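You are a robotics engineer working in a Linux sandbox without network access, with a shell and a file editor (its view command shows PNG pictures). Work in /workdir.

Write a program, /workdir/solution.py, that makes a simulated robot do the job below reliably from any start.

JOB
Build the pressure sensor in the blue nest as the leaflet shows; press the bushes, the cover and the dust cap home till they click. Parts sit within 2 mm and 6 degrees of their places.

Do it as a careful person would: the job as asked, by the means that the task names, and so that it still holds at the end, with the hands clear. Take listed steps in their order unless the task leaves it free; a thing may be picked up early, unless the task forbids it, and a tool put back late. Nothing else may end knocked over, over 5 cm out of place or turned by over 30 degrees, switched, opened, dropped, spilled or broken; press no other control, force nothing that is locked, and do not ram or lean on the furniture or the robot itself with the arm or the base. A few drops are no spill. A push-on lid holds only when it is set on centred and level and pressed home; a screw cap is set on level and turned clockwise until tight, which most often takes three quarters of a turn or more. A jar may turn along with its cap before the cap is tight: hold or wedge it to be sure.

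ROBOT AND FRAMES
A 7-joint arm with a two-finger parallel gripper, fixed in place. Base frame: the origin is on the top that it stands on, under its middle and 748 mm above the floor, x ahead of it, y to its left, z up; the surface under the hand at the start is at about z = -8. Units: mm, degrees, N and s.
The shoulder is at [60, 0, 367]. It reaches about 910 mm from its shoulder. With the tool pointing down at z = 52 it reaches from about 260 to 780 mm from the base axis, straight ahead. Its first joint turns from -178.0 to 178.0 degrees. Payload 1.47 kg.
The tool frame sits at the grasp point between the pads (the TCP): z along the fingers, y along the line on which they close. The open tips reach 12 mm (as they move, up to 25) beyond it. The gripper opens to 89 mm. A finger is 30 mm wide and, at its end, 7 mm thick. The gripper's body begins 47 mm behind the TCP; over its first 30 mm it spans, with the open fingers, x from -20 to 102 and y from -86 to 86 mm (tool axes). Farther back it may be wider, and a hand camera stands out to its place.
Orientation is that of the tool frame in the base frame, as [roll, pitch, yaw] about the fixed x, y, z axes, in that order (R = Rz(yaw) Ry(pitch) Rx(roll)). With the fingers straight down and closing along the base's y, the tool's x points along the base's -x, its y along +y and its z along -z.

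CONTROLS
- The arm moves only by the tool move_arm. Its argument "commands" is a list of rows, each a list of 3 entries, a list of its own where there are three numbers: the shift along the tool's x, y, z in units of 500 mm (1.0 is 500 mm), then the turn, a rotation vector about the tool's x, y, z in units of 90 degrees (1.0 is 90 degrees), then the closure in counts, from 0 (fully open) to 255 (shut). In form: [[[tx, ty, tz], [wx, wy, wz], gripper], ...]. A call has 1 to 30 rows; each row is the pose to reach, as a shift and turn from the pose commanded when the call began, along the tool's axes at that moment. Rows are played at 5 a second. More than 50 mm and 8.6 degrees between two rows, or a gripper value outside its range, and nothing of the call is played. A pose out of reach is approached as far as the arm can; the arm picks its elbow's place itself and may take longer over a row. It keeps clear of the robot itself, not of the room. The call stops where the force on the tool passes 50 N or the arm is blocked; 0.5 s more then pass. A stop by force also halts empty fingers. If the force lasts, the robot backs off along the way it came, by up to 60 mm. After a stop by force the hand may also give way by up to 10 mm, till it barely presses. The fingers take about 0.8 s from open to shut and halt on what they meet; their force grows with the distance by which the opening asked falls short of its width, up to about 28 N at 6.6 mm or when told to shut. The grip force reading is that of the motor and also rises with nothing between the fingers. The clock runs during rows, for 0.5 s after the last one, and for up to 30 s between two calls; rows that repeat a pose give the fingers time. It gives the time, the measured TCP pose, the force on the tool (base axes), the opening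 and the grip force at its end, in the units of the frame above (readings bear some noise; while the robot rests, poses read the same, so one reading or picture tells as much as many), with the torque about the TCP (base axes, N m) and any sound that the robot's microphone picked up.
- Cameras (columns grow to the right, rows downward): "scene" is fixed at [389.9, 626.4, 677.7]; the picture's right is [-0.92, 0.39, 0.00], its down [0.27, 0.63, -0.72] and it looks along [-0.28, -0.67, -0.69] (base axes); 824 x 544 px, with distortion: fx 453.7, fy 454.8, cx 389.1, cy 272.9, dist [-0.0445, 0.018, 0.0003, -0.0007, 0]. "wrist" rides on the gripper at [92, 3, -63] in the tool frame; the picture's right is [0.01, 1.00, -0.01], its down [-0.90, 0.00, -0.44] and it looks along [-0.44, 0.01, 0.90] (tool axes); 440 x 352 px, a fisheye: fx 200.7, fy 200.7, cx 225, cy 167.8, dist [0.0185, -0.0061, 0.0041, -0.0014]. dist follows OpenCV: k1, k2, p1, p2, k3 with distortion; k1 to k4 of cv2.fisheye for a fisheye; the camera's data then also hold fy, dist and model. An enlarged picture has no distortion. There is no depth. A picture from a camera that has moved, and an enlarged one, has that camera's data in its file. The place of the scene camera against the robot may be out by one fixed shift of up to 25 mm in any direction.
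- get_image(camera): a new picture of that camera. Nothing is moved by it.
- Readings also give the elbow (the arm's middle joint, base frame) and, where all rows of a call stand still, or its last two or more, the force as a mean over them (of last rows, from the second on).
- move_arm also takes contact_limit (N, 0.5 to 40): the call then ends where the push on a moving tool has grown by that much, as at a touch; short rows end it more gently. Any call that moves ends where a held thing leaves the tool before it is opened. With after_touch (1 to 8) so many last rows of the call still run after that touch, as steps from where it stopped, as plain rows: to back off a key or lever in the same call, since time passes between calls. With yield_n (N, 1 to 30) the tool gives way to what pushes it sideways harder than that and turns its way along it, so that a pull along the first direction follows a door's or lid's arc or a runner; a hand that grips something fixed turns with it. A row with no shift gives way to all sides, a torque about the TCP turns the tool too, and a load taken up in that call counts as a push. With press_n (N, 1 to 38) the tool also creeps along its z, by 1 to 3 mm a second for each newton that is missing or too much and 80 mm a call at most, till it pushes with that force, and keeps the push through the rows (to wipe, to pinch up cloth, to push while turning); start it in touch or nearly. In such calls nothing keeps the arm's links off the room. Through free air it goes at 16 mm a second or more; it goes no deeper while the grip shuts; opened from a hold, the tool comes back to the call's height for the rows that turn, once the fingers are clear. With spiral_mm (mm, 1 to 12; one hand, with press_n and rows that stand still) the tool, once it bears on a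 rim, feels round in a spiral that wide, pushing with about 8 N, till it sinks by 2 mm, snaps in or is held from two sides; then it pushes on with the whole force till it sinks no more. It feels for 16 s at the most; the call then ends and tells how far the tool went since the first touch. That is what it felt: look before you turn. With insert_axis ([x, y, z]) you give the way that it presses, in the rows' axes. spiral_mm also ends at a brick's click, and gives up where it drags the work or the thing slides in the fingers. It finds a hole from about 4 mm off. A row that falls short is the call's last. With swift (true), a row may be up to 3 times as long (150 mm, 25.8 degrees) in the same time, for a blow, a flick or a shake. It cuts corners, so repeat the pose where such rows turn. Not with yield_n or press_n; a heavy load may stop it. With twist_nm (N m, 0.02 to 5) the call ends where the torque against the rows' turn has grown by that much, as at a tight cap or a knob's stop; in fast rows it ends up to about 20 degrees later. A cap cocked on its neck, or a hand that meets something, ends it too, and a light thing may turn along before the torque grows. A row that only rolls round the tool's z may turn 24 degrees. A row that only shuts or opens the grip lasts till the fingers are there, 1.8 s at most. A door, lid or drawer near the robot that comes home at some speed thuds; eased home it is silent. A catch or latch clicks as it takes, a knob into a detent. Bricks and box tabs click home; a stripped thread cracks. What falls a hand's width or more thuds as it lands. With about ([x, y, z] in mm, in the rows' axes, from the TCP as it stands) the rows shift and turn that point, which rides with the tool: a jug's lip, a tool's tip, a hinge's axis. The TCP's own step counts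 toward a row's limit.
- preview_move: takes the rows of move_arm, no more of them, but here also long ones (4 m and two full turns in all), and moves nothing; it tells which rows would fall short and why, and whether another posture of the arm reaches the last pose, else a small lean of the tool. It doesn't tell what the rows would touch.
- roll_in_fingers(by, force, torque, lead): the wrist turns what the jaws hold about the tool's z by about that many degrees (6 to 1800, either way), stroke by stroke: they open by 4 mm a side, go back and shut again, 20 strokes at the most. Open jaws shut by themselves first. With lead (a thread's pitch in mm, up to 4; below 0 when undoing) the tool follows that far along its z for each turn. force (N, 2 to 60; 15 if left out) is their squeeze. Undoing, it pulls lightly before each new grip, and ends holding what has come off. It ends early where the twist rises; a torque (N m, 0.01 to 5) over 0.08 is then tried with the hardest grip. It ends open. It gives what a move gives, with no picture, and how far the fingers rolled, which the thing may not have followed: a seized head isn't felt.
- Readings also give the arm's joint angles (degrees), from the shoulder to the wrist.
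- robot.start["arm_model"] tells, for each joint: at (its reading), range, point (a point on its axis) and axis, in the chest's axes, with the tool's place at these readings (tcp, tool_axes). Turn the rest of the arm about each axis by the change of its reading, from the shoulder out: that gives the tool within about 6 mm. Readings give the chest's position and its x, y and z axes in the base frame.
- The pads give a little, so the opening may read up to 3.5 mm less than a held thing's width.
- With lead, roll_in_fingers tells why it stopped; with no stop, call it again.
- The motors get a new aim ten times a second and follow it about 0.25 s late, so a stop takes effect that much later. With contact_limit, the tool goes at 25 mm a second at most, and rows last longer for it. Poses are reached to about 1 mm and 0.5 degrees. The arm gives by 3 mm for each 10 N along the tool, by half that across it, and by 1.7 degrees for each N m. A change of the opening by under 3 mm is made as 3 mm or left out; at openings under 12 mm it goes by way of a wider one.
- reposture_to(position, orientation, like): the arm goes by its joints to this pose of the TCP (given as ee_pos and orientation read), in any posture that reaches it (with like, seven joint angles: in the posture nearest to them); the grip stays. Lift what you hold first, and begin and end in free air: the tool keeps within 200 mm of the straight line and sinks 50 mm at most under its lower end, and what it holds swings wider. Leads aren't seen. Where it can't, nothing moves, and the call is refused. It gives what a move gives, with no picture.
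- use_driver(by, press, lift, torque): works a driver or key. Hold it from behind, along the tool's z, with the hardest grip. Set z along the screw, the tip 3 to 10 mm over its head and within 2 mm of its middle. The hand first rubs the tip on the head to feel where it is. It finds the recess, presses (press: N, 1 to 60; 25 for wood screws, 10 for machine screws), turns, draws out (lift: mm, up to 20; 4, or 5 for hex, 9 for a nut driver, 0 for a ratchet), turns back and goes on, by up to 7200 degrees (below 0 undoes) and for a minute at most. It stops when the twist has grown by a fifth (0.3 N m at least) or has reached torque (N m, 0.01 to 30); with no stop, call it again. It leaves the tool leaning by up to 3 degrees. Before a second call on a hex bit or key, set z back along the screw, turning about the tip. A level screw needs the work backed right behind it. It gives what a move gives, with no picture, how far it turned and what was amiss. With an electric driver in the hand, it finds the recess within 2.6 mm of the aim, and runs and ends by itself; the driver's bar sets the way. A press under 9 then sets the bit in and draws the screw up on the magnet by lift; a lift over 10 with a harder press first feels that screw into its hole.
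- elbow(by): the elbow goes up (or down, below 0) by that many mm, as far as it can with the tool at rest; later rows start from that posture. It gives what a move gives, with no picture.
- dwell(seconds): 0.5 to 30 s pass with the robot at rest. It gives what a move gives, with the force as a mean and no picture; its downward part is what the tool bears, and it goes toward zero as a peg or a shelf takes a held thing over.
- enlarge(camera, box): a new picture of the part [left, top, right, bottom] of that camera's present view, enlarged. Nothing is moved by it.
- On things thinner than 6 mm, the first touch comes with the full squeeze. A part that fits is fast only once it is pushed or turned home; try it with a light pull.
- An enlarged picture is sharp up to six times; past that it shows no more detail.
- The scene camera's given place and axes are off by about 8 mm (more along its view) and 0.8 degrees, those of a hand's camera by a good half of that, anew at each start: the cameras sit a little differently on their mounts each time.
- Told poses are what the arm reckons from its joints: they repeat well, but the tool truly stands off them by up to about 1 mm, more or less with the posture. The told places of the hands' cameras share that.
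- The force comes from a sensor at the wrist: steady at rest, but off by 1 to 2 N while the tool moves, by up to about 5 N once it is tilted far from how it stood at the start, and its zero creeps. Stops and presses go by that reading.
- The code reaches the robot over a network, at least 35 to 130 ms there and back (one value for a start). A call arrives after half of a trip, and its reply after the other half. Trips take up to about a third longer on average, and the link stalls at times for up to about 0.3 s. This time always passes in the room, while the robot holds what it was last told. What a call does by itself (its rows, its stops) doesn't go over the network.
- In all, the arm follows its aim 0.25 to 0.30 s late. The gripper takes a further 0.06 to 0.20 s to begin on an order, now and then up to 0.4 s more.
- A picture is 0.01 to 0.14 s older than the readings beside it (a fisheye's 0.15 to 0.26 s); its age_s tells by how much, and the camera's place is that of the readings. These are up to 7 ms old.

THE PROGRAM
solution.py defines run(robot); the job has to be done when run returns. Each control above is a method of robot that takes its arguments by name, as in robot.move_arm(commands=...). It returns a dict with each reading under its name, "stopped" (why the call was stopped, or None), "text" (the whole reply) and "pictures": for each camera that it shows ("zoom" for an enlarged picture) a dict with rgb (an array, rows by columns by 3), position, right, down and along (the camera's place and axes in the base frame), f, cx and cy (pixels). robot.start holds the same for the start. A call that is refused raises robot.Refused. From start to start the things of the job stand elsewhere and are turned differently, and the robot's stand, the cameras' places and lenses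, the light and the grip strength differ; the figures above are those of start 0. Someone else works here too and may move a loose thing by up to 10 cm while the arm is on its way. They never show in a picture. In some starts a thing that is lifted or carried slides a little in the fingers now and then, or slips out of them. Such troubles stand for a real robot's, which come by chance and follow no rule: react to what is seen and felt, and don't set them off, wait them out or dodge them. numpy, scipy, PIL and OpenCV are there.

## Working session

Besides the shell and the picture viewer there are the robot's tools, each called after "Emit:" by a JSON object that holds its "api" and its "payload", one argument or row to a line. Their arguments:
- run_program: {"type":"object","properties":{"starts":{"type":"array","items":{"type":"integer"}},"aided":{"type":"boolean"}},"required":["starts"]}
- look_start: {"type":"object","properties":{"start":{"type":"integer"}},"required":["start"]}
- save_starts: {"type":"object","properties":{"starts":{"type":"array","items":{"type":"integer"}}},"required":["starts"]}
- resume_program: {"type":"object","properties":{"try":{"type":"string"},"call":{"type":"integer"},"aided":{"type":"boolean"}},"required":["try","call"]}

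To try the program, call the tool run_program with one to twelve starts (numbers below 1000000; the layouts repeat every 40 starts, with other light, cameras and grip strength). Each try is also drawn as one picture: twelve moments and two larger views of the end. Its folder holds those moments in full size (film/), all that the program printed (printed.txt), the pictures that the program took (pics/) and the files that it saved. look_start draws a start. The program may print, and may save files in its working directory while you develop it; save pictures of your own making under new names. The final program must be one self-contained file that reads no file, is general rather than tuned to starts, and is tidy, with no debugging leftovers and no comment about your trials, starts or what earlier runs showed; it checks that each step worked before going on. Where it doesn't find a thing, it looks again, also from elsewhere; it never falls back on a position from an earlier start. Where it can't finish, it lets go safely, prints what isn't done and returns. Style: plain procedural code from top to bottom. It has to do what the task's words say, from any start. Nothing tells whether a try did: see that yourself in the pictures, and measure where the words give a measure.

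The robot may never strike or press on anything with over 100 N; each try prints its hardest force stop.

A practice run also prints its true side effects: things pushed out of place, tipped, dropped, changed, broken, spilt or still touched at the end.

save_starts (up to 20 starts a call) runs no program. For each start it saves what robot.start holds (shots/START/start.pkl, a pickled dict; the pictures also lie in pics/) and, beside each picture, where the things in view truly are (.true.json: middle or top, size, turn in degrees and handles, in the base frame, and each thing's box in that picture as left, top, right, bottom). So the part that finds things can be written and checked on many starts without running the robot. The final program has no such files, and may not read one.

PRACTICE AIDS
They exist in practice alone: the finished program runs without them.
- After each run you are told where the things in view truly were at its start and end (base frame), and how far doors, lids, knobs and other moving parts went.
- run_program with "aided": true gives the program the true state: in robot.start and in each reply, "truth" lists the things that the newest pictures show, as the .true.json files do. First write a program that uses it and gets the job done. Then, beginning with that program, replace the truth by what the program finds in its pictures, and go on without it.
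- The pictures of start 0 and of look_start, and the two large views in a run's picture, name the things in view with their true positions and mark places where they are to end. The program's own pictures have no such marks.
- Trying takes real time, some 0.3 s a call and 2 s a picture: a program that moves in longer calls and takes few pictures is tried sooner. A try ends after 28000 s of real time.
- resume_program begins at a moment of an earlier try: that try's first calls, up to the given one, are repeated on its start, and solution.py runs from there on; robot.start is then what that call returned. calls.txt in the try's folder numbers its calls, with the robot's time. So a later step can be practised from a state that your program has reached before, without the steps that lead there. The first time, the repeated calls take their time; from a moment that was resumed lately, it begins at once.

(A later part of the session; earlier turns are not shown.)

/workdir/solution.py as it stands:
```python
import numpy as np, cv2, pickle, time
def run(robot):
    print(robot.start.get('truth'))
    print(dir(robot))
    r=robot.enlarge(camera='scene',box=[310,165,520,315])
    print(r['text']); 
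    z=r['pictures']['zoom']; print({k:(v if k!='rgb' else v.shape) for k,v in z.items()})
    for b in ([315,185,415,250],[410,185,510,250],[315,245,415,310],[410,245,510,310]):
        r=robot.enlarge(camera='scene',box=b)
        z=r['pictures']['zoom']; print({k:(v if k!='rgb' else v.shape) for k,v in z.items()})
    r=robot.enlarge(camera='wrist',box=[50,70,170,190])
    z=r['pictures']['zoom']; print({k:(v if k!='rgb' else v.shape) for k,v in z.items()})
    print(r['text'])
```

Emit:
{"api": "run_program", "payload": {
  "starts": [8],
  "aided": true
}}

```text
start 8: the program ran to its end; ended at 0 s after 6 calls; force stops 0; side effects: none; picture: runs/004_start8/film.png
truly, at the start (base frame, mm): open housing middle [392.0, -20.0, 7.0], turned -57.0 degrees; contact block middle [809.0, -249.0, 3.0], turned -37.0 degrees; circuit board middle [547.0, -21.0, 1.0], turned 126.0 degrees; gel ring middle [593.0, -356.0, 14.0], turned -64.0 degrees; cover gasket middle [697.0, -394.0, 11.0], turned -68.0 degrees; stem seal middle [616.0, -404.0, 11.0], turned 109.0 degrees; stem cover middle [249.0, 116.0, 18.0], turned -134.0 degrees; flanged bush middle [403.0, -261.0, 2.0], turned -83.0 degrees; flanged bush middle [659.0, -161.0, 2.0], turned -25.0 degrees; dust cap middle [333.0, -329.0, 2.0], turned 28.0 degrees; leaflet middle [759.0, 99.0, 126.0], turned -48.0 degrees
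truly, at the end (base frame, mm): open housing middle [392.0, -20.0, 7.0], turned -57.0 degrees; contact block middle [809.0, -249.0, 3.0], turned -37.0 degrees; circuit board middle [547.0, -21.0, 1.0], turned 126.0 degrees; gel ring middle [593.0, -356.0, 14.0], turned -64.0 degrees; cover gasket middle [697.0, -394.0, 11.0], turned -68.0 degrees; stem seal middle [616.0, -404.0, 11.0], turned 109.0 degrees; stem cover middle [249.0, 116.0, 18.0], turned -134.0 degrees; flanged bush middle [403.0, -261.0, 2.0], turned -83.0 degrees; flanged bush middle [659.0, -161.0, 2.0], turned -25.0 degrees; dust cap middle [333.0, -329.0, 2.0], turned 28.0 degrees; leaflet middle [759.0, 99.0, 126.0], turned -48.0 degrees
, 'centre': [659.0, -161.0, 2.0], 'size': [17.0, 17.0, 18.0], 'yaw': -25.0, 'tilt': 0, 'foot_top_z': [-7.0, 11.0]}, {'name': 'dust cap', 'centre': [333.0, -329.0, 2.0], 'size': [22.0, 22.0, 17.0], 'yaw': 28.0, 'tilt': 0, 'foot_top_z': [-7.0, 10.0]}, {'name': 'leaflet', 'centre': [759.0, 99.0, 126.0], 'size': [420.0, 193.0, 265.0], 'yaw': -48.0, 'tilt': 0, 'foot_top_z': [-7.0, 259.0]}]
['Refused', '__class__', '__copy__', '__deepcopy__', '__delattr__', '__dict__', '__dir__', '__doc__', '__eq__', '__firstlineno__', '__format__', '__ge__', '__getattr__', '__getattribute__', '__getstate__', '__gt__', '__hash__', '__init__', '__init_subclass__', '__le__', '__lt__', '__module__', '__ne__', '__new__', '__reduce__', '__reduce_ex__', '__repr__', '__setattr__', '__sizeof__', '__static_attributes__', '__str__', '__subclasshook__', '__weakref__', '_answer', '_n', 'start']
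3.59 times; it has an f, cx and cy of its own
{'position': array([  74.1, -481.7,  525.1]), 'right': array([ 0.6053, -0.796 ,  0.    ]), 'down': array([-0.4136, -0.3145, -0.8544]), 'along': array([ 0.6801,  0.5172, -0.5196]), 'f': 1507.1, 'cx': 464.9, 'cy': 446.8, 'age_s': 0.036, 'rgb': (543, 824, 3)}
{'position': array([  74.1, -481.7,  525.1]), 'right': array([ 0.6053, -0.796 ,  0.    ]), 'down': array([-0.4136, -0.3145, -0.8544]), 'along': array([ 0.6801,  0.5172, -0.5196]), 'f': 3431.7, 'cx': 943.2, 'cy': 853.8, 'age_s': 0.029, 'rgb': (543, 824, 3)}
{'position': array([  74.1, -481.7,  525.1]), 'right': array([ 0.6053, -0.796 ,  0.    ]), 'down': array([-0.4136, -0.3145, -0.8544]), 'along': array([ 0.6801,  0.5172, -0.5196]), 'f': 3441.0, 'cx': 160.9, 'cy': 854.6, 'age_s': 0.046, 'rgb': (543, 824, 3)}
{'position': array([  74.1, -481.7,  525.1]), 'right': array([ 0.6053, -0.796 ,  0.    ]), 'down': array([-0.4136, -0.3145, -0.8544]), 'along': array([ 0.6801,  0.5172, -0.5196]), 'f': 3444.0, 'cx': 943.6, 'cy': 360.8, 'age_s': 0.039, 'rgb': (543, 824, 3)}
{'position': array([  74.1, -481.7,  525.1]), 'right': array([ 0.6053, -0.796 ,  0.    ]), 'down': array([-0.4136, -0.3145, -0.8544]), 'along': array([ 0.6801,  0.5172, -0.5196]), 'f': 3450.3, 'cx': 161.3, 'cy': 360.6, 'age_s': 0.032, 'rgb': (543, 824, 3)}
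{'position': array([332. , 164.6, 384.1]), 'right': array([-0.0629,  0.9963, -0.0597]), 'down': array([0.8784, 0.0836, 0.4705]), 'along': array([ 0.4737, -0.0229, -0.8804]), 'f': 471.0, 'cx': 553.6, 'cy': 382.9, 'age_s': 0.189, 'rgb': (440, 440, 3)}
2.19 times; it has an f, cx and cy of its own
```

```bash
cd /workdir; ls -R runs/004_start8; cat runs/004_start8/calls.txt; head -c 1500 runs/004_start8/printed.txt; python3 - <<'E'
import cv2,numpy as np,glob
f=sorted(glob.glob('/workdir/runs/004_start8/pics/*zoom*.png'))
print(f)
i=[cv2.imread(x) for x in f[1:5]]
cv2.imwrite('/workdir/view/leaf.png',np.vstack([np.hstack(i[:2]),np.hstack(i[2:])]))
E
```

```text
runs/004_start8:
calls.txt
film
film.png
pics
printed.txt
solution.py

runs/004_start8/film:
00_0s.png
01_0s.png
02_0s.png
03_0s.png
04_0s.png
05_0s.png
06_0s.png
07_0s.png
08_0s.png
09_0s.png
10_0s.png
11_0s.png

runs/004_start8/pics:
000_scene.json
000_scene.png
000_wrist.json
000_wrist.png
001_zoom.json
001_zoom.png
002_zoom.json
002_zoom.png
003_zoom.json
003_zoom.png
004_zoom.json
004_zoom.png
005_zoom.json
005_zoom.png
006_zoom.json
006_zoom.png
1 0.1 s enlarge
2 0.1 s enlarge
3 0.2 s enlarge
4 0.2 s enlarge
5 0.3 s enlarge
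6 0.3 s enlarge
[{'name': 'open housing', 'centre': [392.0, -20.0, 7.0], 'size': [113.0, 96.0, 27.0], 'yaw': -57.0, 'tilt': 0, 'foot_top_z': [-7.0, 20.0]}, {'name': 'contact block', 'centre': [809.0, -249.0, 3.0], 'size': [26.0, 11.0, 20.0], 'yaw': -37.0, 'tilt': 0, 'foot_top_z': [-7.0, 13.0]}, {'name': 'circuit board', 'centre': [547.0, -21.0, 1.0], 'size': [37.0, 38.0, 16.0], 'yaw': 126.0, 'tilt': 0, 'foot_top_z': [-7.0, 9.0]}, {'name': 'gel ring', 'centre': [593.0, -356.0, 14.0], 'size': [20.0, 20.0, 9.0], 'yaw': -64.0, 'tilt': 0, 'foot_top_z': [9.0, 18.0]}, {'name': 'cover gasket', 'centre': [697.0, -394.0, 11.0], 'size': [53.0, 68.0, 4.0], 'yaw': -68.0, 'tilt': 0, 'foot_top_z': [9.0, 14.0]}, {'name': 'stem seal', 'centre': [616.0, -404.0, 11.0], 'size': [26.0, 26.0, 4.0], 'yaw': 109.0, 'tilt': 0, 'foot_top_z': [9.0, 14.0]}, {'name': 'stem cover', 'centre': [249.0, 116.0, 18.0], 'size': [53.0, 68.0, 49.0], 'yaw': -134.0, 'tilt': 0, 'foot_top_z': [-7.0, 42.0]}, {'name': 'flanged bush', 'centre': [403.0, -261.0, 2.0], 'size': [17.0, 17.0, 18.0], 'yaw': -83.0, 'tilt': 0, 'foot_top_z': [-7.0, 11.0]}, {'name': 'flanged bush', 'centre': [659.0, -161.0, 2.0], 'size': [17.0, 17.0, 18.0], 'yaw': -25.0, 'tilt': 0, 'foot_top_z': [-7.0, 11.0]}, {'name': 'dust cap', 'centre': [333.0, -329.0, 2.0], 'size': [22.0, 22.0, 17.0], 'yaw': 28.0, 'tilt': 0, 'foot_top_z': [-7.0, 10.0]}, {'name': 'leaflet', 'centre': [759.0, 99.0, 126.0], 'size': [420.0, 193.0, 265.0], 'yaw': -48.0, 'tilt': 0, 'foot_top_z': [-7['/workdir/runs/004_start8/pics/001_zoom.png', '/workdir/runs/004_start8/pics/002_zoom.png', '/workdir/runs/004_start8/pics/003_zoom.png', '/workdir/runs/004_start8/pics/004_zoom.png', '/workdir/runs/004_start8/pics/005_zoom.png', '/workdir/runs/004_start8/pics/006_zoom.png']
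```

View /workdir/view/leaf.png

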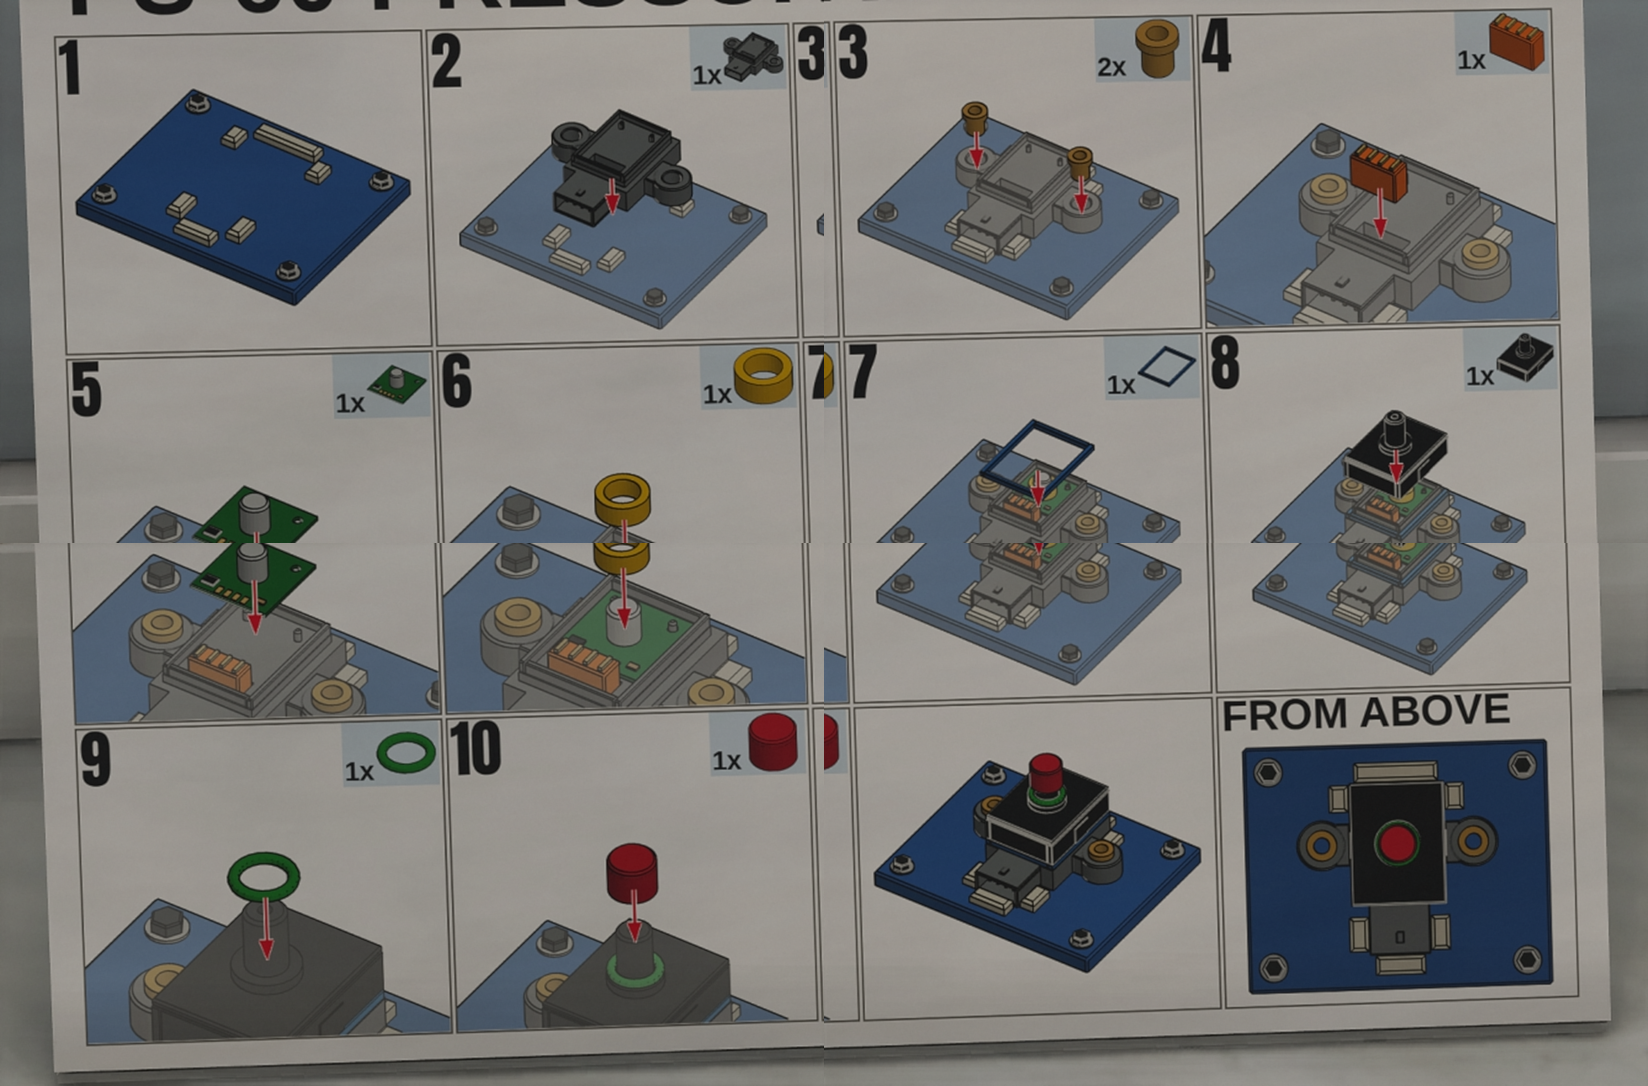

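```bash
cd /workdir; python3 - <<'E'
import pickle, json, numpy as np, collections
A=collections.defaultdict(list)
for s in range(40):
    T={}
    for c in ['scene','wrist']:
        for t in json.load(open(f'/workdir/shots/{s}/pics/000_{c}.true.json'))['things']:
            T[(t['name'],tuple(t['centre']))]=t
    line=f'{s:2d} '
    for k,t in sorted(T.items()):
        A[t['name']].append(t)
        c=t['centre']
        line+=f"{t['name'].split()[-1][:4]}({np.hypot(c[0],c[1]):.0f},{np.degrees(np.arctan2(c[1],c[0])):.0f},{t['foot_top_z'][0]:.0f}{'' if not t['tilt'] else ' T%s'%t['tilt']}) "
    print(line)
for n,l in A.items():
    c=np.array([t['centre'] for t in l]); s=np.array([t['size'] for t in l])
    r=np.hypot(c[:,0]-60,c[:,1])
    print(n,len(l),r.min().round(),r.max().round(),s.min(0),s.max(0))
E
```

```text
 0 boar(520,44,-8) bloc(440,7,-8) gask(702,22,8) cap(630,5,-8) bush(267,16,-8) bush(628,12,-8) ring(603,17,8) leaf(613,72,-8) hous(305,67,-8) cove(387,81,-8) seal(655,16,8) 
 1 boar(650,-8,-6) bloc(449,-29,-6) gask(770,-23,10) cap(718,-33,-6) bush(481,3,-6) bush(598,0,-6) ring(674,-28,10) boar(683,-24,-6) hous(301,12,-6) cove(314,46,-6) seal(725,-29,10) 
 2 boar(820,23,-6) bloc(518,44,-6) gask(702,23,9) cap(420,23,-6) bush(357,12,-6) bush(642,9,-6) ring(602,20,9) hous(281,26,-6) cove(392,66,-6) seal(650,19,9) 
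 3 boar(682,35,-7) bloc(587,40,-7) gask(721,22,9) cap(563,5,-7) bush(622,3,-7) bush(814,13,-7) ring(609,20,9) hous(488,47,-7) cove(282,53,-7) seal(656,18,9) 
 4 boar(496,14,-3) bloc(460,70,-3) gask(738,29,13) cap(508,45,-3) bush(397,70,-3) bush(505,56,-3) ring(632,27,13) boar(652,31,-3) hous(315,76,-3) cove(433,84,-3) seal(677,25,13) 
 5 boar(502,-51,-6) bloc(657,-47,-6) gask(737,-36,9) cap(672,-35,2) bush(395,-46,-6) bush(817,-20,-6) ring(642,-39,9) boar(658,-35,-6) leaf(589,11,-6) hous(357,1,-6) cove(266,19,-6) seal(688,-40,9) 
 6 boar(572,8,-10) bloc(666,9,-10) gask(792,26,6) cap(654,30,-1) bush(337,53,-10) bush(799,16,-10) ring(677,26,6) leaf(686,62,-10) hous(215,32,-10) cove(359,76,-10) seal(714,23,6) 
 7 boar(707,12,0) bloc(569,44,0) gask(748,25,15) cap(883,30,0) bush(719,32,0) bush(665,2,0) ring(645,22,15) hous(498,58,0) cove(309,52,0) seal(690,20,15) 
 8 boar(547,-2,-7) bloc(846,-17,-7) gask(801,-29,9) cap(468,-45,-7) bush(480,-33,-7) bush(678,-14,-7) ring(692,-31,9) leaf(765,7,-7) hous(393,-3,-7) cove(275,25,-7) seal(737,-33,9) 
 9 boar(434,5,-8) bloc(365,17,-8) gask(677,-21,6) cap(612,-4,-8) bush(391,-39,-8) bush(410,-9,-8) ring(590,-25,6) leaf(649,21,-8) hous(316,43,-8) cove(289,83,-8) seal(636,-26,6) 
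10 boar(484,14,-4) bloc(463,-29,-4) gask(725,-14,12) cap(540,-8,4) bush(402,21,-4) bush(524,-28,-4) ring(611,-14,12) leaf(712,20,-4) hous(292,31,-4) cove(444,50,-4) seal(649,-17,12) 
11 boar(330,8,-3) bloc(350,23,-3) gask(341,-31,13) cap(477,-1,-3) bush(406,-11,6) bush(577,3,-3) ring(323,-12,13) hous(676,13,-3) cove(828,30,-3) seal(289,-20,13) 
12 boar(633,41,-7) bloc(407,4,-7) gask(750,26,8) cap(831,22,-7) bush(247,46,-7) bush(347,17,-7) ring(651,24,8) boar(669,27,-7) hous(453,58,-7) cove(388,90,-7) seal(696,22,8) 
13 boar(513,7,-6) bloc(813,25,-6) gask(679,20,9) cap(731,13,-6) bush(691,30,-6) bush(698,14,2) ring(591,16,9) boar(600,19,-6) hous(365,59,-6) cove(313,80,-6) seal(637,15,9) 
14 boar(721,35,-1) bloc(553,14,-1) gask(766,25,14) cap(788,29,-1) bush(427,17,-1) bush(829,17,-1) ring(682,21,14) boar(689,24,-1) leaf(661,61,-1) hous(298,49,-1) cove(432,79,-1) seal(729,20,14) 
15 boar(523,-34,-9) bloc(285,-64,-9) gask(723,-64,6) cap(551,-69,-1) bush(441,-69,-9) bush(328,-60,-9) ring(659,-71,6) leaf(668,-26,-9) hous(362,-24,-9) cove(221,11,-9) seal(705,-70,6) 
16 boar(609,11,1) bloc(521,41,-8) gask(723,10,8) cap(774,20,-8) bush(554,44,-8) bush(645,24,-8) ring(621,6,8) boar(634,10,-8) hous(324,14,-8) cove(428,55,-8) seal(670,5,8) 
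17 boar(696,27,-9) bloc(844,8,-9) gask(731,10,6) cap(625,24,-9) bush(569,36,-9) bush(778,17,-9) ring(638,7,6) leaf(742,48,-9) hous(425,45,-9) cove(296,59,-9) seal(685,6,6) 
18 boar(797,26,-1) bloc(535,1,-1) gask(693,22,13) cap(664,31,-1) bush(623,11,-1) bush(641,2,-1) ring(602,19,13) boar(613,23,-1) hous(469,79,-1) cove(293,65,-1) seal(648,18,13) 
19 boar(528,-17,6) bloc(427,-5,-2) gask(636,-22,13) cap(731,-17,-2) bush(394,5,-2) bush(736,-32,-2) ring(542,-28,13) boar(547,-23,-2) hous(256,23,-2) cove(325,59,-2) seal(592,-28,13) 
20 boar(403,57,6) bloc(324,69,6) gask(312,31,13) cap(240,75,-2) bush(634,79,-2) bush(549,36,-2) ring(262,50,13) boar(302,47,-2) hous(781,78,-2) cove(657,59,-2) seal(243,39,13) 
21 boar(557,-8,-1) bloc(503,-39,-1) gask(801,-26,15) cap(715,-16,-1) bush(595,-45,-1) bush(595,-3,-1) ring(705,-30,15) boar(713,-27,-1) leaf(783,1,-1) hous(476,5,-1) cove(226,6,-1) seal(759,-31,15) 
22 boar(356,-71,-9) bloc(454,-14,-9) gask(594,-54,6) cap(557,-51,-1) bush(665,-64,-9) bush(403,-19,-9) ring(486,-52,6) boar(519,-49,-9) leaf(632,-18,-9) hous(362,15,-9) cove(524,34,-9) seal(518,-56,6) 
23 boar(484,-50,-6) bloc(294,-100,-6) gask(339,-84,8) cap(238,-28,-6) bush(358,-17,-6) bush(425,-13,-6) ring(305,-68,8) boar(341,-71,-6) leaf(712,-61,-6) hous(595,-23,-6) cove(760,-30,-6) seal(284,-76,8) 
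24 boar(472,-10,4) bloc(361,-28,-5) gask(665,-19,11) cap(570,4,-5) bush(620,-31,-5) bush(645,-11,-5) ring(556,-21,11) boar(582,-17,-5) leaf(684,17,-5) hous(325,23,-5) cove(341,53,-5) seal(600,-24,11) 
25 boar(251,-25,-2) bloc(387,17,6) gask(375,8,13) cap(192,41,-2) bush(335,54,-2) bush(511,43,-2) ring(310,20,13) hous(548,74,-2) cove(627,47,-2) seal(305,12,13) 
26 boar(566,47,-2) bloc(495,28,-2) gask(285,17,14) cap(329,-9,-2) bush(253,55,-2) bush(465,16,-2) ring(274,39,14) boar(306,33,-2) leaf(748,37,-2) hous(635,66,-2) cove(723,58,-2) seal(237,31,14) 
27 boar(505,-45,-3) bloc(492,-37,-3) gask(658,-69,13) cap(343,-84,-3) bush(272,-57,-3) bush(558,-48,-3) ring(543,-71,13) leaf(677,-31,-3) hous(319,-20,-3) cove(302,20,-3) seal(586,-74,13) 
28 boar(635,-50,-6) bloc(729,-13,-6) gask(649,-23,10) cap(610,-14,-6) bush(362,-37,-6) bush(438,-31,2) ring(562,-29,10) boar(565,-25,-6) hous(421,2,-6) cove(256,17,-6) seal(613,-30,10) 
29 boar(385,-44,0) bloc(722,-14,0) gask(704,-21,15) cap(688,-9,0) bush(184,-26,0) bush(391,-24,0) ring(613,-25,15) boar(621,-21,0) leaf(670,17,0) hous(336,21,0) cove(314,56,0) seal(662,-26,15) 
30 boar(593,27,2) bloc(499,47,-5) gask(774,24,9) cap(694,38,-5) bush(548,43,-5) bush(484,6,-5) ring(688,19,9) boar(688,22,-5) leaf(731,53,-5) hous(447,58,-5) cove(336,58,-5) seal(736,19,9 T3) 
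31 boar(430,57,-9) bloc(682,38,-9) gask(732,26,7) cap(474,9,-9) bush(594,30,-1) bush(794,16,-9) ring(617,23,7) leaf(680,58,-9) hous(348,68,-9) cove(350,86,-9) seal(666,21,7 T3) 
32 boar(609,1,-9) bloc(632,26,-9) gask(846,20,6) cap(760,19,-1) bush(498,12,-9) bush(619,14,-9) ring(744,17,6) leaf(615,60,-9) hous(270,48,-9) cove(345,90,-9) seal(791,16,6) 
33 boar(572,-3,2) bloc(349,14,-6) gask(700,-15,9) cap(648,-35,-6) bush(427,11,-6) bush(696,-33,-6) ring(589,-15,9) boar(616,-12,-6) leaf(643,17,-6) hous(254,37,-6) cove(427,53,-6) seal(628,-18,9) 
34 boar(459,-90,-1) bloc(401,-39,-1) gask(666,-77,14) cap(783,-73,-1) bush(626,-65,-1) bush(468,-51,-1) ring(575,-81,14) boar(587,-77,-1) leaf(672,-44,-1) hous(289,-32,-1) cove(206,-4,-1) seal(622,-82,14) 
35 boar(853,38,-4) bloc(647,49,-4) gask(744,31,12) cap(354,22,-4) bush(410,24,-4) bush(536,15,-4) ring(654,25,12) boar(653,29,-4) leaf(603,76,-4) hous(327,84,-4) cove(413,67,-4) seal(706,25,12) 
36 boar(498,7,-4) bloc(674,31,-4) gask(801,17,12) cap(863,9,-4) bush(342,32,-4) bush(557,33,-4) ring(711,12,12) boar(716,16,-4) hous(443,46,-4) cove(352,73,-4) seal(764,12,12) 
37 boar(524,49,-8) bloc(448,88,-8) gask(370,50,7) cap(497,93,-8) bush(506,80,-8) bush(530,59,0) ring(403,65,7) boar(422,60,-8) hous(785,80,-8) cove(799,72,-8) seal(359,62,7) 
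38 boar(651,40,-8) bloc(538,36,-8) gask(744,23,7) cap(491,6,-8) bush(442,10,-8) bush(632,7,-8) ring(659,18,7) leaf(722,52,-8) hous(468,51,-8) cove(283,65,-8) seal(707,18,7) 
39 boar(492,-64,-1) bloc(548,-41,-1) gask(746,-58,14) cap(649,-76,-1) bush(607,-67,-1) bush(584,-40,-1) ring(652,-55,14) boar(691,-53,-1) leaf(642,-16,-1) hous(282,-27,-1) cove(410,3,-1) seal(671,-59,14) 
circuit board 40 199.0 807.0 [32. 33. 13.] [38. 39. 16.]
contact block 40 264.0 789.0 [22.  9. 17.] [26. 11. 20.]
cover gasket 40 228.0 790.0 [46. 59.  4.] [54. 69.  4.]
dust cap 40 152.0 831.0 [19. 19. 15.] [22. 22. 17.]
flanged bush 80 133.0 772.0 [15. 15. 16.] [17. 17. 18.]
gel ring 40 228.0 687.0 [18. 18.  7.] [20. 20.  9.]
leaflet 24 530.0 723.0 [420. 193. 265.] [420. 193. 265.]
open housing 40 167.0 777.0 [98. 83. 23.] [114.  97.  27.]
stem cover 40 147.0 782.0 [46. 59. 42.] [54. 69. 50.]
stem seal 40 188.0 734.0 [22. 22.  4.] [26. 26.  4.]
kitting board 24 258.0 660.0 [235. 131.  17.] [267. 150.  19.]
```

View /workdir/view/m2.png

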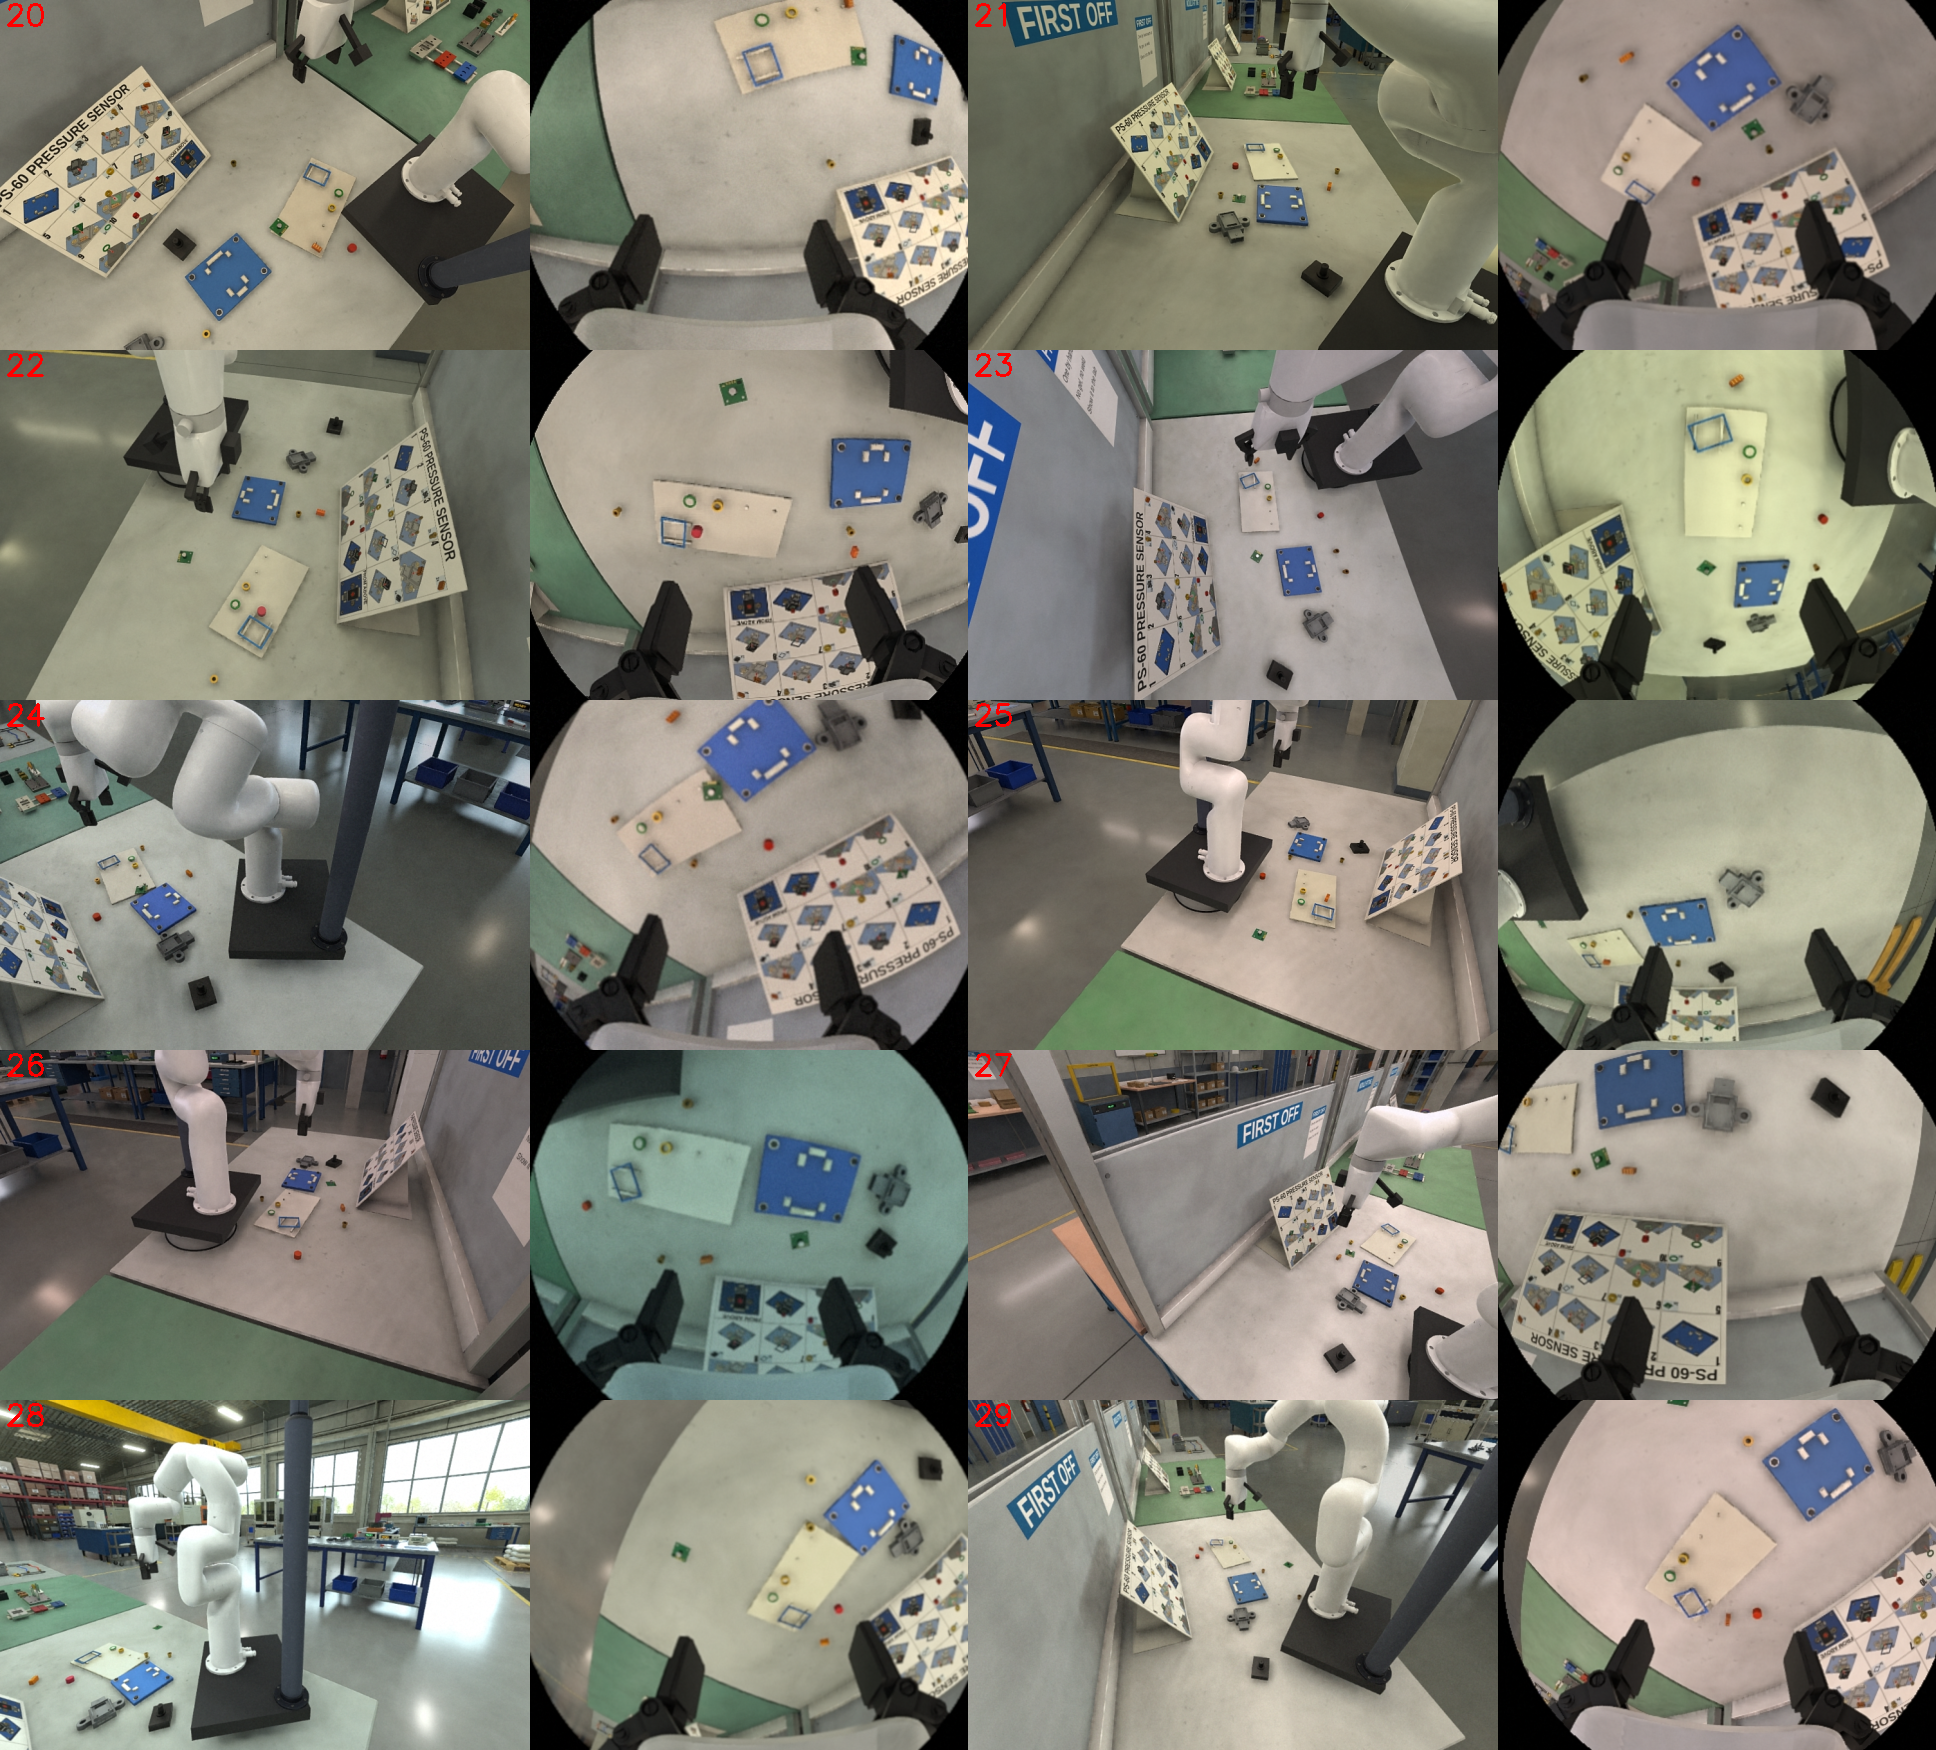

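```bash
cd /workdir; cat > dev/base.py <<'E'
import numpy as np, cv2, pickle, time
from scipy.spatial.transform import Rotation as Rot
LOG=[]
S={}
def pose_of(r):
    return np.array(r['ee_pos'],float), Rot.from_euler('xyz',r['orientation'],degrees=True).as_matrix()
def down(az,tilt=0.0):
    a=np.radians(az); x=np.array([np.cos(a),np.sin(a),0]); z=np.array([0,0,-1.]); 
    return np.column_stack([x,np.cross(z,x),z])@Rot.from_euler('y',tilt,degrees=True).as_matrix()
def rows_to(p0,R0,way,grip,step=45,turn=8):
    rows=[]; p,R=p0,R0
    for q,Q in way:
        w=Rot.from_matrix(R.T@Q).as_rotvec()
        n=max(1,int(np.ceil(max(np.linalg.norm(q-p)/step,np.degrees(np.linalg.norm(w))/turn))))
        for i in range(1,n+1):
            pi=p+(q-p)*i/n; Ri=R@Rot.from_rotvec(w*i/n).as_matrix()
            rows.append([list(R0.T@(pi-p0)/500),list(Rot.from_matrix(R0.T@Ri).as_rotvec()/(np.pi/2)),grip])
        p,R=q,Q
    return rows
def go(robot,q,Q=None,grip=None,step=45,**kw):
    if grip is not None: S['grip']=grip
    q=np.array(q,float)
    while True:
        p,R=pose_of(S['r'])
        rows=rows_to(p,R,[(q,R if Q is None else Q)],S['grip'],step)
        t=time.time()
        S['r']=r=robot.move_arm(commands=rows[:30],**kw)
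        if len(rows)<=30 or r['stopped']: break
    p,R=pose_of(r)
    print('go',q.round(1),'err',(p-q).round(2),None if Q is None else Rot.from_matrix(R@Q.T).as_rotvec(degrees=True).round(2),r['stopped'],r['ft_force'],r['gripper_width'],r['joint angles'],list(r['pictures']),round(time.time()-t,2))
    return r
def snap(robot,tag,box=None,cam='wrist'):
    t=time.time()
    r=robot.get_image(camera=cam) if box is None else robot.enlarge(camera=cam,box=[int(b) for b in box])
    p=dict(list(r['pictures'].values())[0]); p['tag']=tag; p['pose']=pose_of(S['r']); p['truth']=r.get('truth'); p['box']=box; p['width']=S['r']['gripper_width']; p['q']=S['r']['joint angles']
    LOG.append(p); print('snap',len(LOG)-1,tag,box,p['f'],p['cx'],p['cy'],p['rgb'].shape,round(time.time()-t,2))
    return p
def begin(robot):
    S['r']=robot.start; S['grip']=0
    if 'wrist' in robot.start['pictures']: w=robot.start['pictures']['wrist']
    else: w=robot.get_image(camera='wrist')['pictures']['wrist']
    p,R=pose_of(robot.start)
    S['cp']=R.T@(w['position']-p); S['cR']=R.T@np.column_stack([w['right'],w['down'],w['along']]); S['w']=w
    print('cam',S['cp'],S['cR'])
def fish(X):
    p,R=pose_of(S['r']); w=S['w']
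    c=((np.atleast_2d(X)-p)@R-S['cp'])@S['cR']
    rr=np.hypot(c[:,0],c[:,1]); th=np.arctan2(rr,c[:,2]); k=w['dist']
    d=th*(1+k[0]*th**2+k[1]*th**4+k[2]*th**6+k[3]*th**8)/np.maximum(rr,1e-9)
    return np.column_stack([w['cx']+w['f']*d*c[:,0],w['cy']+w['fy']*d*c[:,1]]),np.linalg.norm(c,axis=1)
def zoom(robot,tag,X,rad):
    uv,d=fish(np.array(X,float)); h=max(S['w']['f']*rad/d[0],20); u,v=uv[0]
    h=min(h,175); u=np.clip(u,h,440-h); v=np.clip(v,h,352-h)
    return snap(robot,tag,[u-h,v-h,u+h,v+h])
def dump(): pickle.dump(LOG,open('log.pkl','wb'))
E
cat dev/base.py > solution.py; cat >> solution.py <<'E'
def run(robot):
    begin(robot)
    T={t['name']:t for t in robot.start['truth']}
    try:
        snap(robot,'fish')
        r=go(robot,[300,300,330],down(120)); print(r['text'])
        go(robot,[350,200,250],down(90))
        snap(robot,'fish')
        for name,c,rad in [('nest',[290,215,0],130),('open housing',None,75),('stem cover',None,55),('circuit board',None,32),('contact block',None,22),('flanged bush',None,18),('dust cap',None,20),('gel ring',None,20),('stem seal',None,22),('cover gasket',None,60)]:
            c=np.array(T[name]['centre'] if c is None else c,float)
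            Q=down(60)
            go(robot,c+[0,0,110]-Q[:,0]*92,Q)
            zoom(robot,name+' top',c,rad)
            go(robot,c+[0,0,70]+Q[:,0]*20,Q)
            zoom(robot,name+' obl',c,rad)
            go(robot,c+[0,0,120],Q)
        snap(robot,'fish')
    finally: dump()
E
```

```text
(no output)
```

Emit:
{"api": "run_program", "payload": {
  "starts": [0],
  "aided": true
}}

```text
start 0: the program ran to its end; ended at 50 s after 55 calls; force stops 0; side effects: none; picture: runs/005_start0/film.png
truly, at the start (base frame, mm): open housing middle [117.0, 282.0, 5.0], turned 3.0 degrees; contact block middle [437.0, 53.0, 2.0], turned 15.0 degrees; circuit board middle [377.0, 358.0, 0.0], turned 43.0 degrees; gel ring middle [576.0, 177.0, 12.0], turned 4.0 degrees; cover gasket middle [652.0, 261.0, 10.0], turned 3.0 degrees; stem seal middle [630.0, 181.0, 10.0], turned -179.0 degrees; stem cover middle [62.0, 382.0, 17.0], turned -80.0 degrees; flanged bush middle [615.0, 126.0, 1.0], turned -106.0 degrees; flanged bush middle [257.0, 72.0, 1.0], turned -156.0 degrees; dust cap middle [627.0, 59.0, 1.0], turned -141.0 degrees; leaflet middle [191.0, 583.0, 125.0], turned -11.0 degrees
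truly, at the end (base frame, mm): open housing middle [117.0, 282.0, 5.0], turned 3.0 degrees; contact block middle [437.0, 53.0, 2.0], turned 15.0 degrees; circuit board middle [377.0, 358.0, 0.0], turned 43.0 degrees; gel ring middle [576.0, 177.0, 12.0], turned 4.0 degrees; cover gasket middle [652.0, 261.0, 10.0], turned 3.0 degrees; stem seal middle [630.0, 181.0, 10.0], turned -179.0 degrees; stem cover middle [62.0, 382.0, 17.0], turned -80.0 degrees; flanged bush middle [615.0, 126.0, 1.0], turned -106.0 degrees; flanged bush middle [257.0, 72.0, 1.0], turned -156.0 degrees; dust cap middle [627.0, 59.0, 1.0], turned -141.0 degrees; kitting board middle [571.0, 222.0, 2.0], turned 4.0 degrees
, -70.8] [] 0.98
go [530.   97.3 122. ] err [-1.3  -0.13  0.  ] [ 0.21 -0.24  0.2 ] None [-0.1, -0.2, -0.4] 88.8 [44.5, 25.7, -32.3, 125.9, 24.6, 34.1, -66.1] [] 0.98
snap 16 gel ring top [np.float64(198.2740504853994), np.float64(50.70291879378637), np.float64(244.73224388775833), np.float64(97.16111219614525)] 1478.3 253.5 982.7 (440, 440, 3) 0.49
go [586.  194.3  82. ] err [ 1.2  -0.22  0.  ] [0.01 0.22 0.1 ] None [0.1, 0.8, 0.4] 88.8 [44.4, 42.8, -26.4, 104.5, 28.4, 39.6, -58.4] [] 0.7
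snap 17 gel ring obl [np.float64(194.86889460295612), np.float64(192.8221712766568), np.float64(241.30430360491295), np.float64(239.25758027861363)] 1641.4 284.6 -185.8 (440, 440, 3) 0.48
go [576. 177. 132.] err [-0.9 -0.3  0.1] [0.14 0.04 0.2 ] None [-0.4, 0.4, 0.0] 88.8 [46.3, 34.0, -29.7, 109.9, 24.4, 42.4, -57.6] [] 0.59
go [584.  101.3 120. ] err [0.1  0.57 0.  ] [ 0.19  0.12 -0.2 ] None [0.0, 0.0, -0.1] 88.8 [40.0, 34.4, -30.7, 112.4, 26.8, 40.4, -67.0] [] 0.57
snap 18 stem seal top [np.float64(194.76834990088167), np.float64(49.40259862930094), np.float64(245.96743461451416), np.float64(100.6016833429334)] 1362.6 262.6 917.6 (440, 440, 3) 0.56
go [640.  198.3  80. ] err [ 0.4  -0.82 -0.5 ] [-0.67  0.04 -0.3 ] None [0.2, -0.6, 0.0] 88.8 [39.5, 50.9, -25.5, 89.6, 26.7, 46.0, -56.3] [] 0.72
snap 19 stem seal obl [np.float64(192.24577899509532), np.float64(189.20881915842003), np.float64(243.6926413916763), np.float64(240.655681555001)] 1615.4 284.0 -171.4 (440, 440, 3) 0.83
go [630. 181. 130.] err [-0.5 -0.1  0.2] [ 0.26 -0.15  0.1 ] None [0.3, 0.2, -0.2] 88.8 [41.1, 42.6, -28.4, 95.6, 25.8, 48.2, -58.5] [] 0.59
go [606.  181.3 120. ] err [-0.5  -0.33 -0.5 ] [ 0.26 -0.15  0.1 ] None [0.0, -0.6, -0.3] 88.8 [43.0, 40.0, -28.1, 102.0, 25.9, 44.3, -58.4] [] 0.56
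snap 20 cover gasket top [np.float64(150.68361053767447), np.float64(4.2947320204650765), np.float64(290.4597789626981), np.float64(144.07090044548875)] 441.6 236.6 492.4 (440, 440, 3) 0.69
go [662.  278.3  80. ] err [ 1.   -0.22  0.  ] [-0.35  0.2   0.1 ] None [-0.1, -0.5, 0.2] 88.8 [40.1, 59.9, -23.4, 71.1, 24.9, 54.2, -47.6] [] 0.68
snap 21 cover gasket obl [np.float64(148.25832555698386), np.float64(145.80459292292275), np.float64(287.7427693070024), np.float64(285.2890366729413)] 539.3 245.7 64.8 (440, 440, 3) 0.55
go [652. 261. 130.] err [-1.2  0.1 -1. ] [ 0.22 -0.01  0.1 ] None [0.0, -0.6, -0.5] 88.8 [42.6, 51.2, -26.5, 79.4, 25.4, 55.1, -50.1] [] 0.57
snap 22 fish None 200.7 225.0 167.8 (352, 440, 3) 0.6
```

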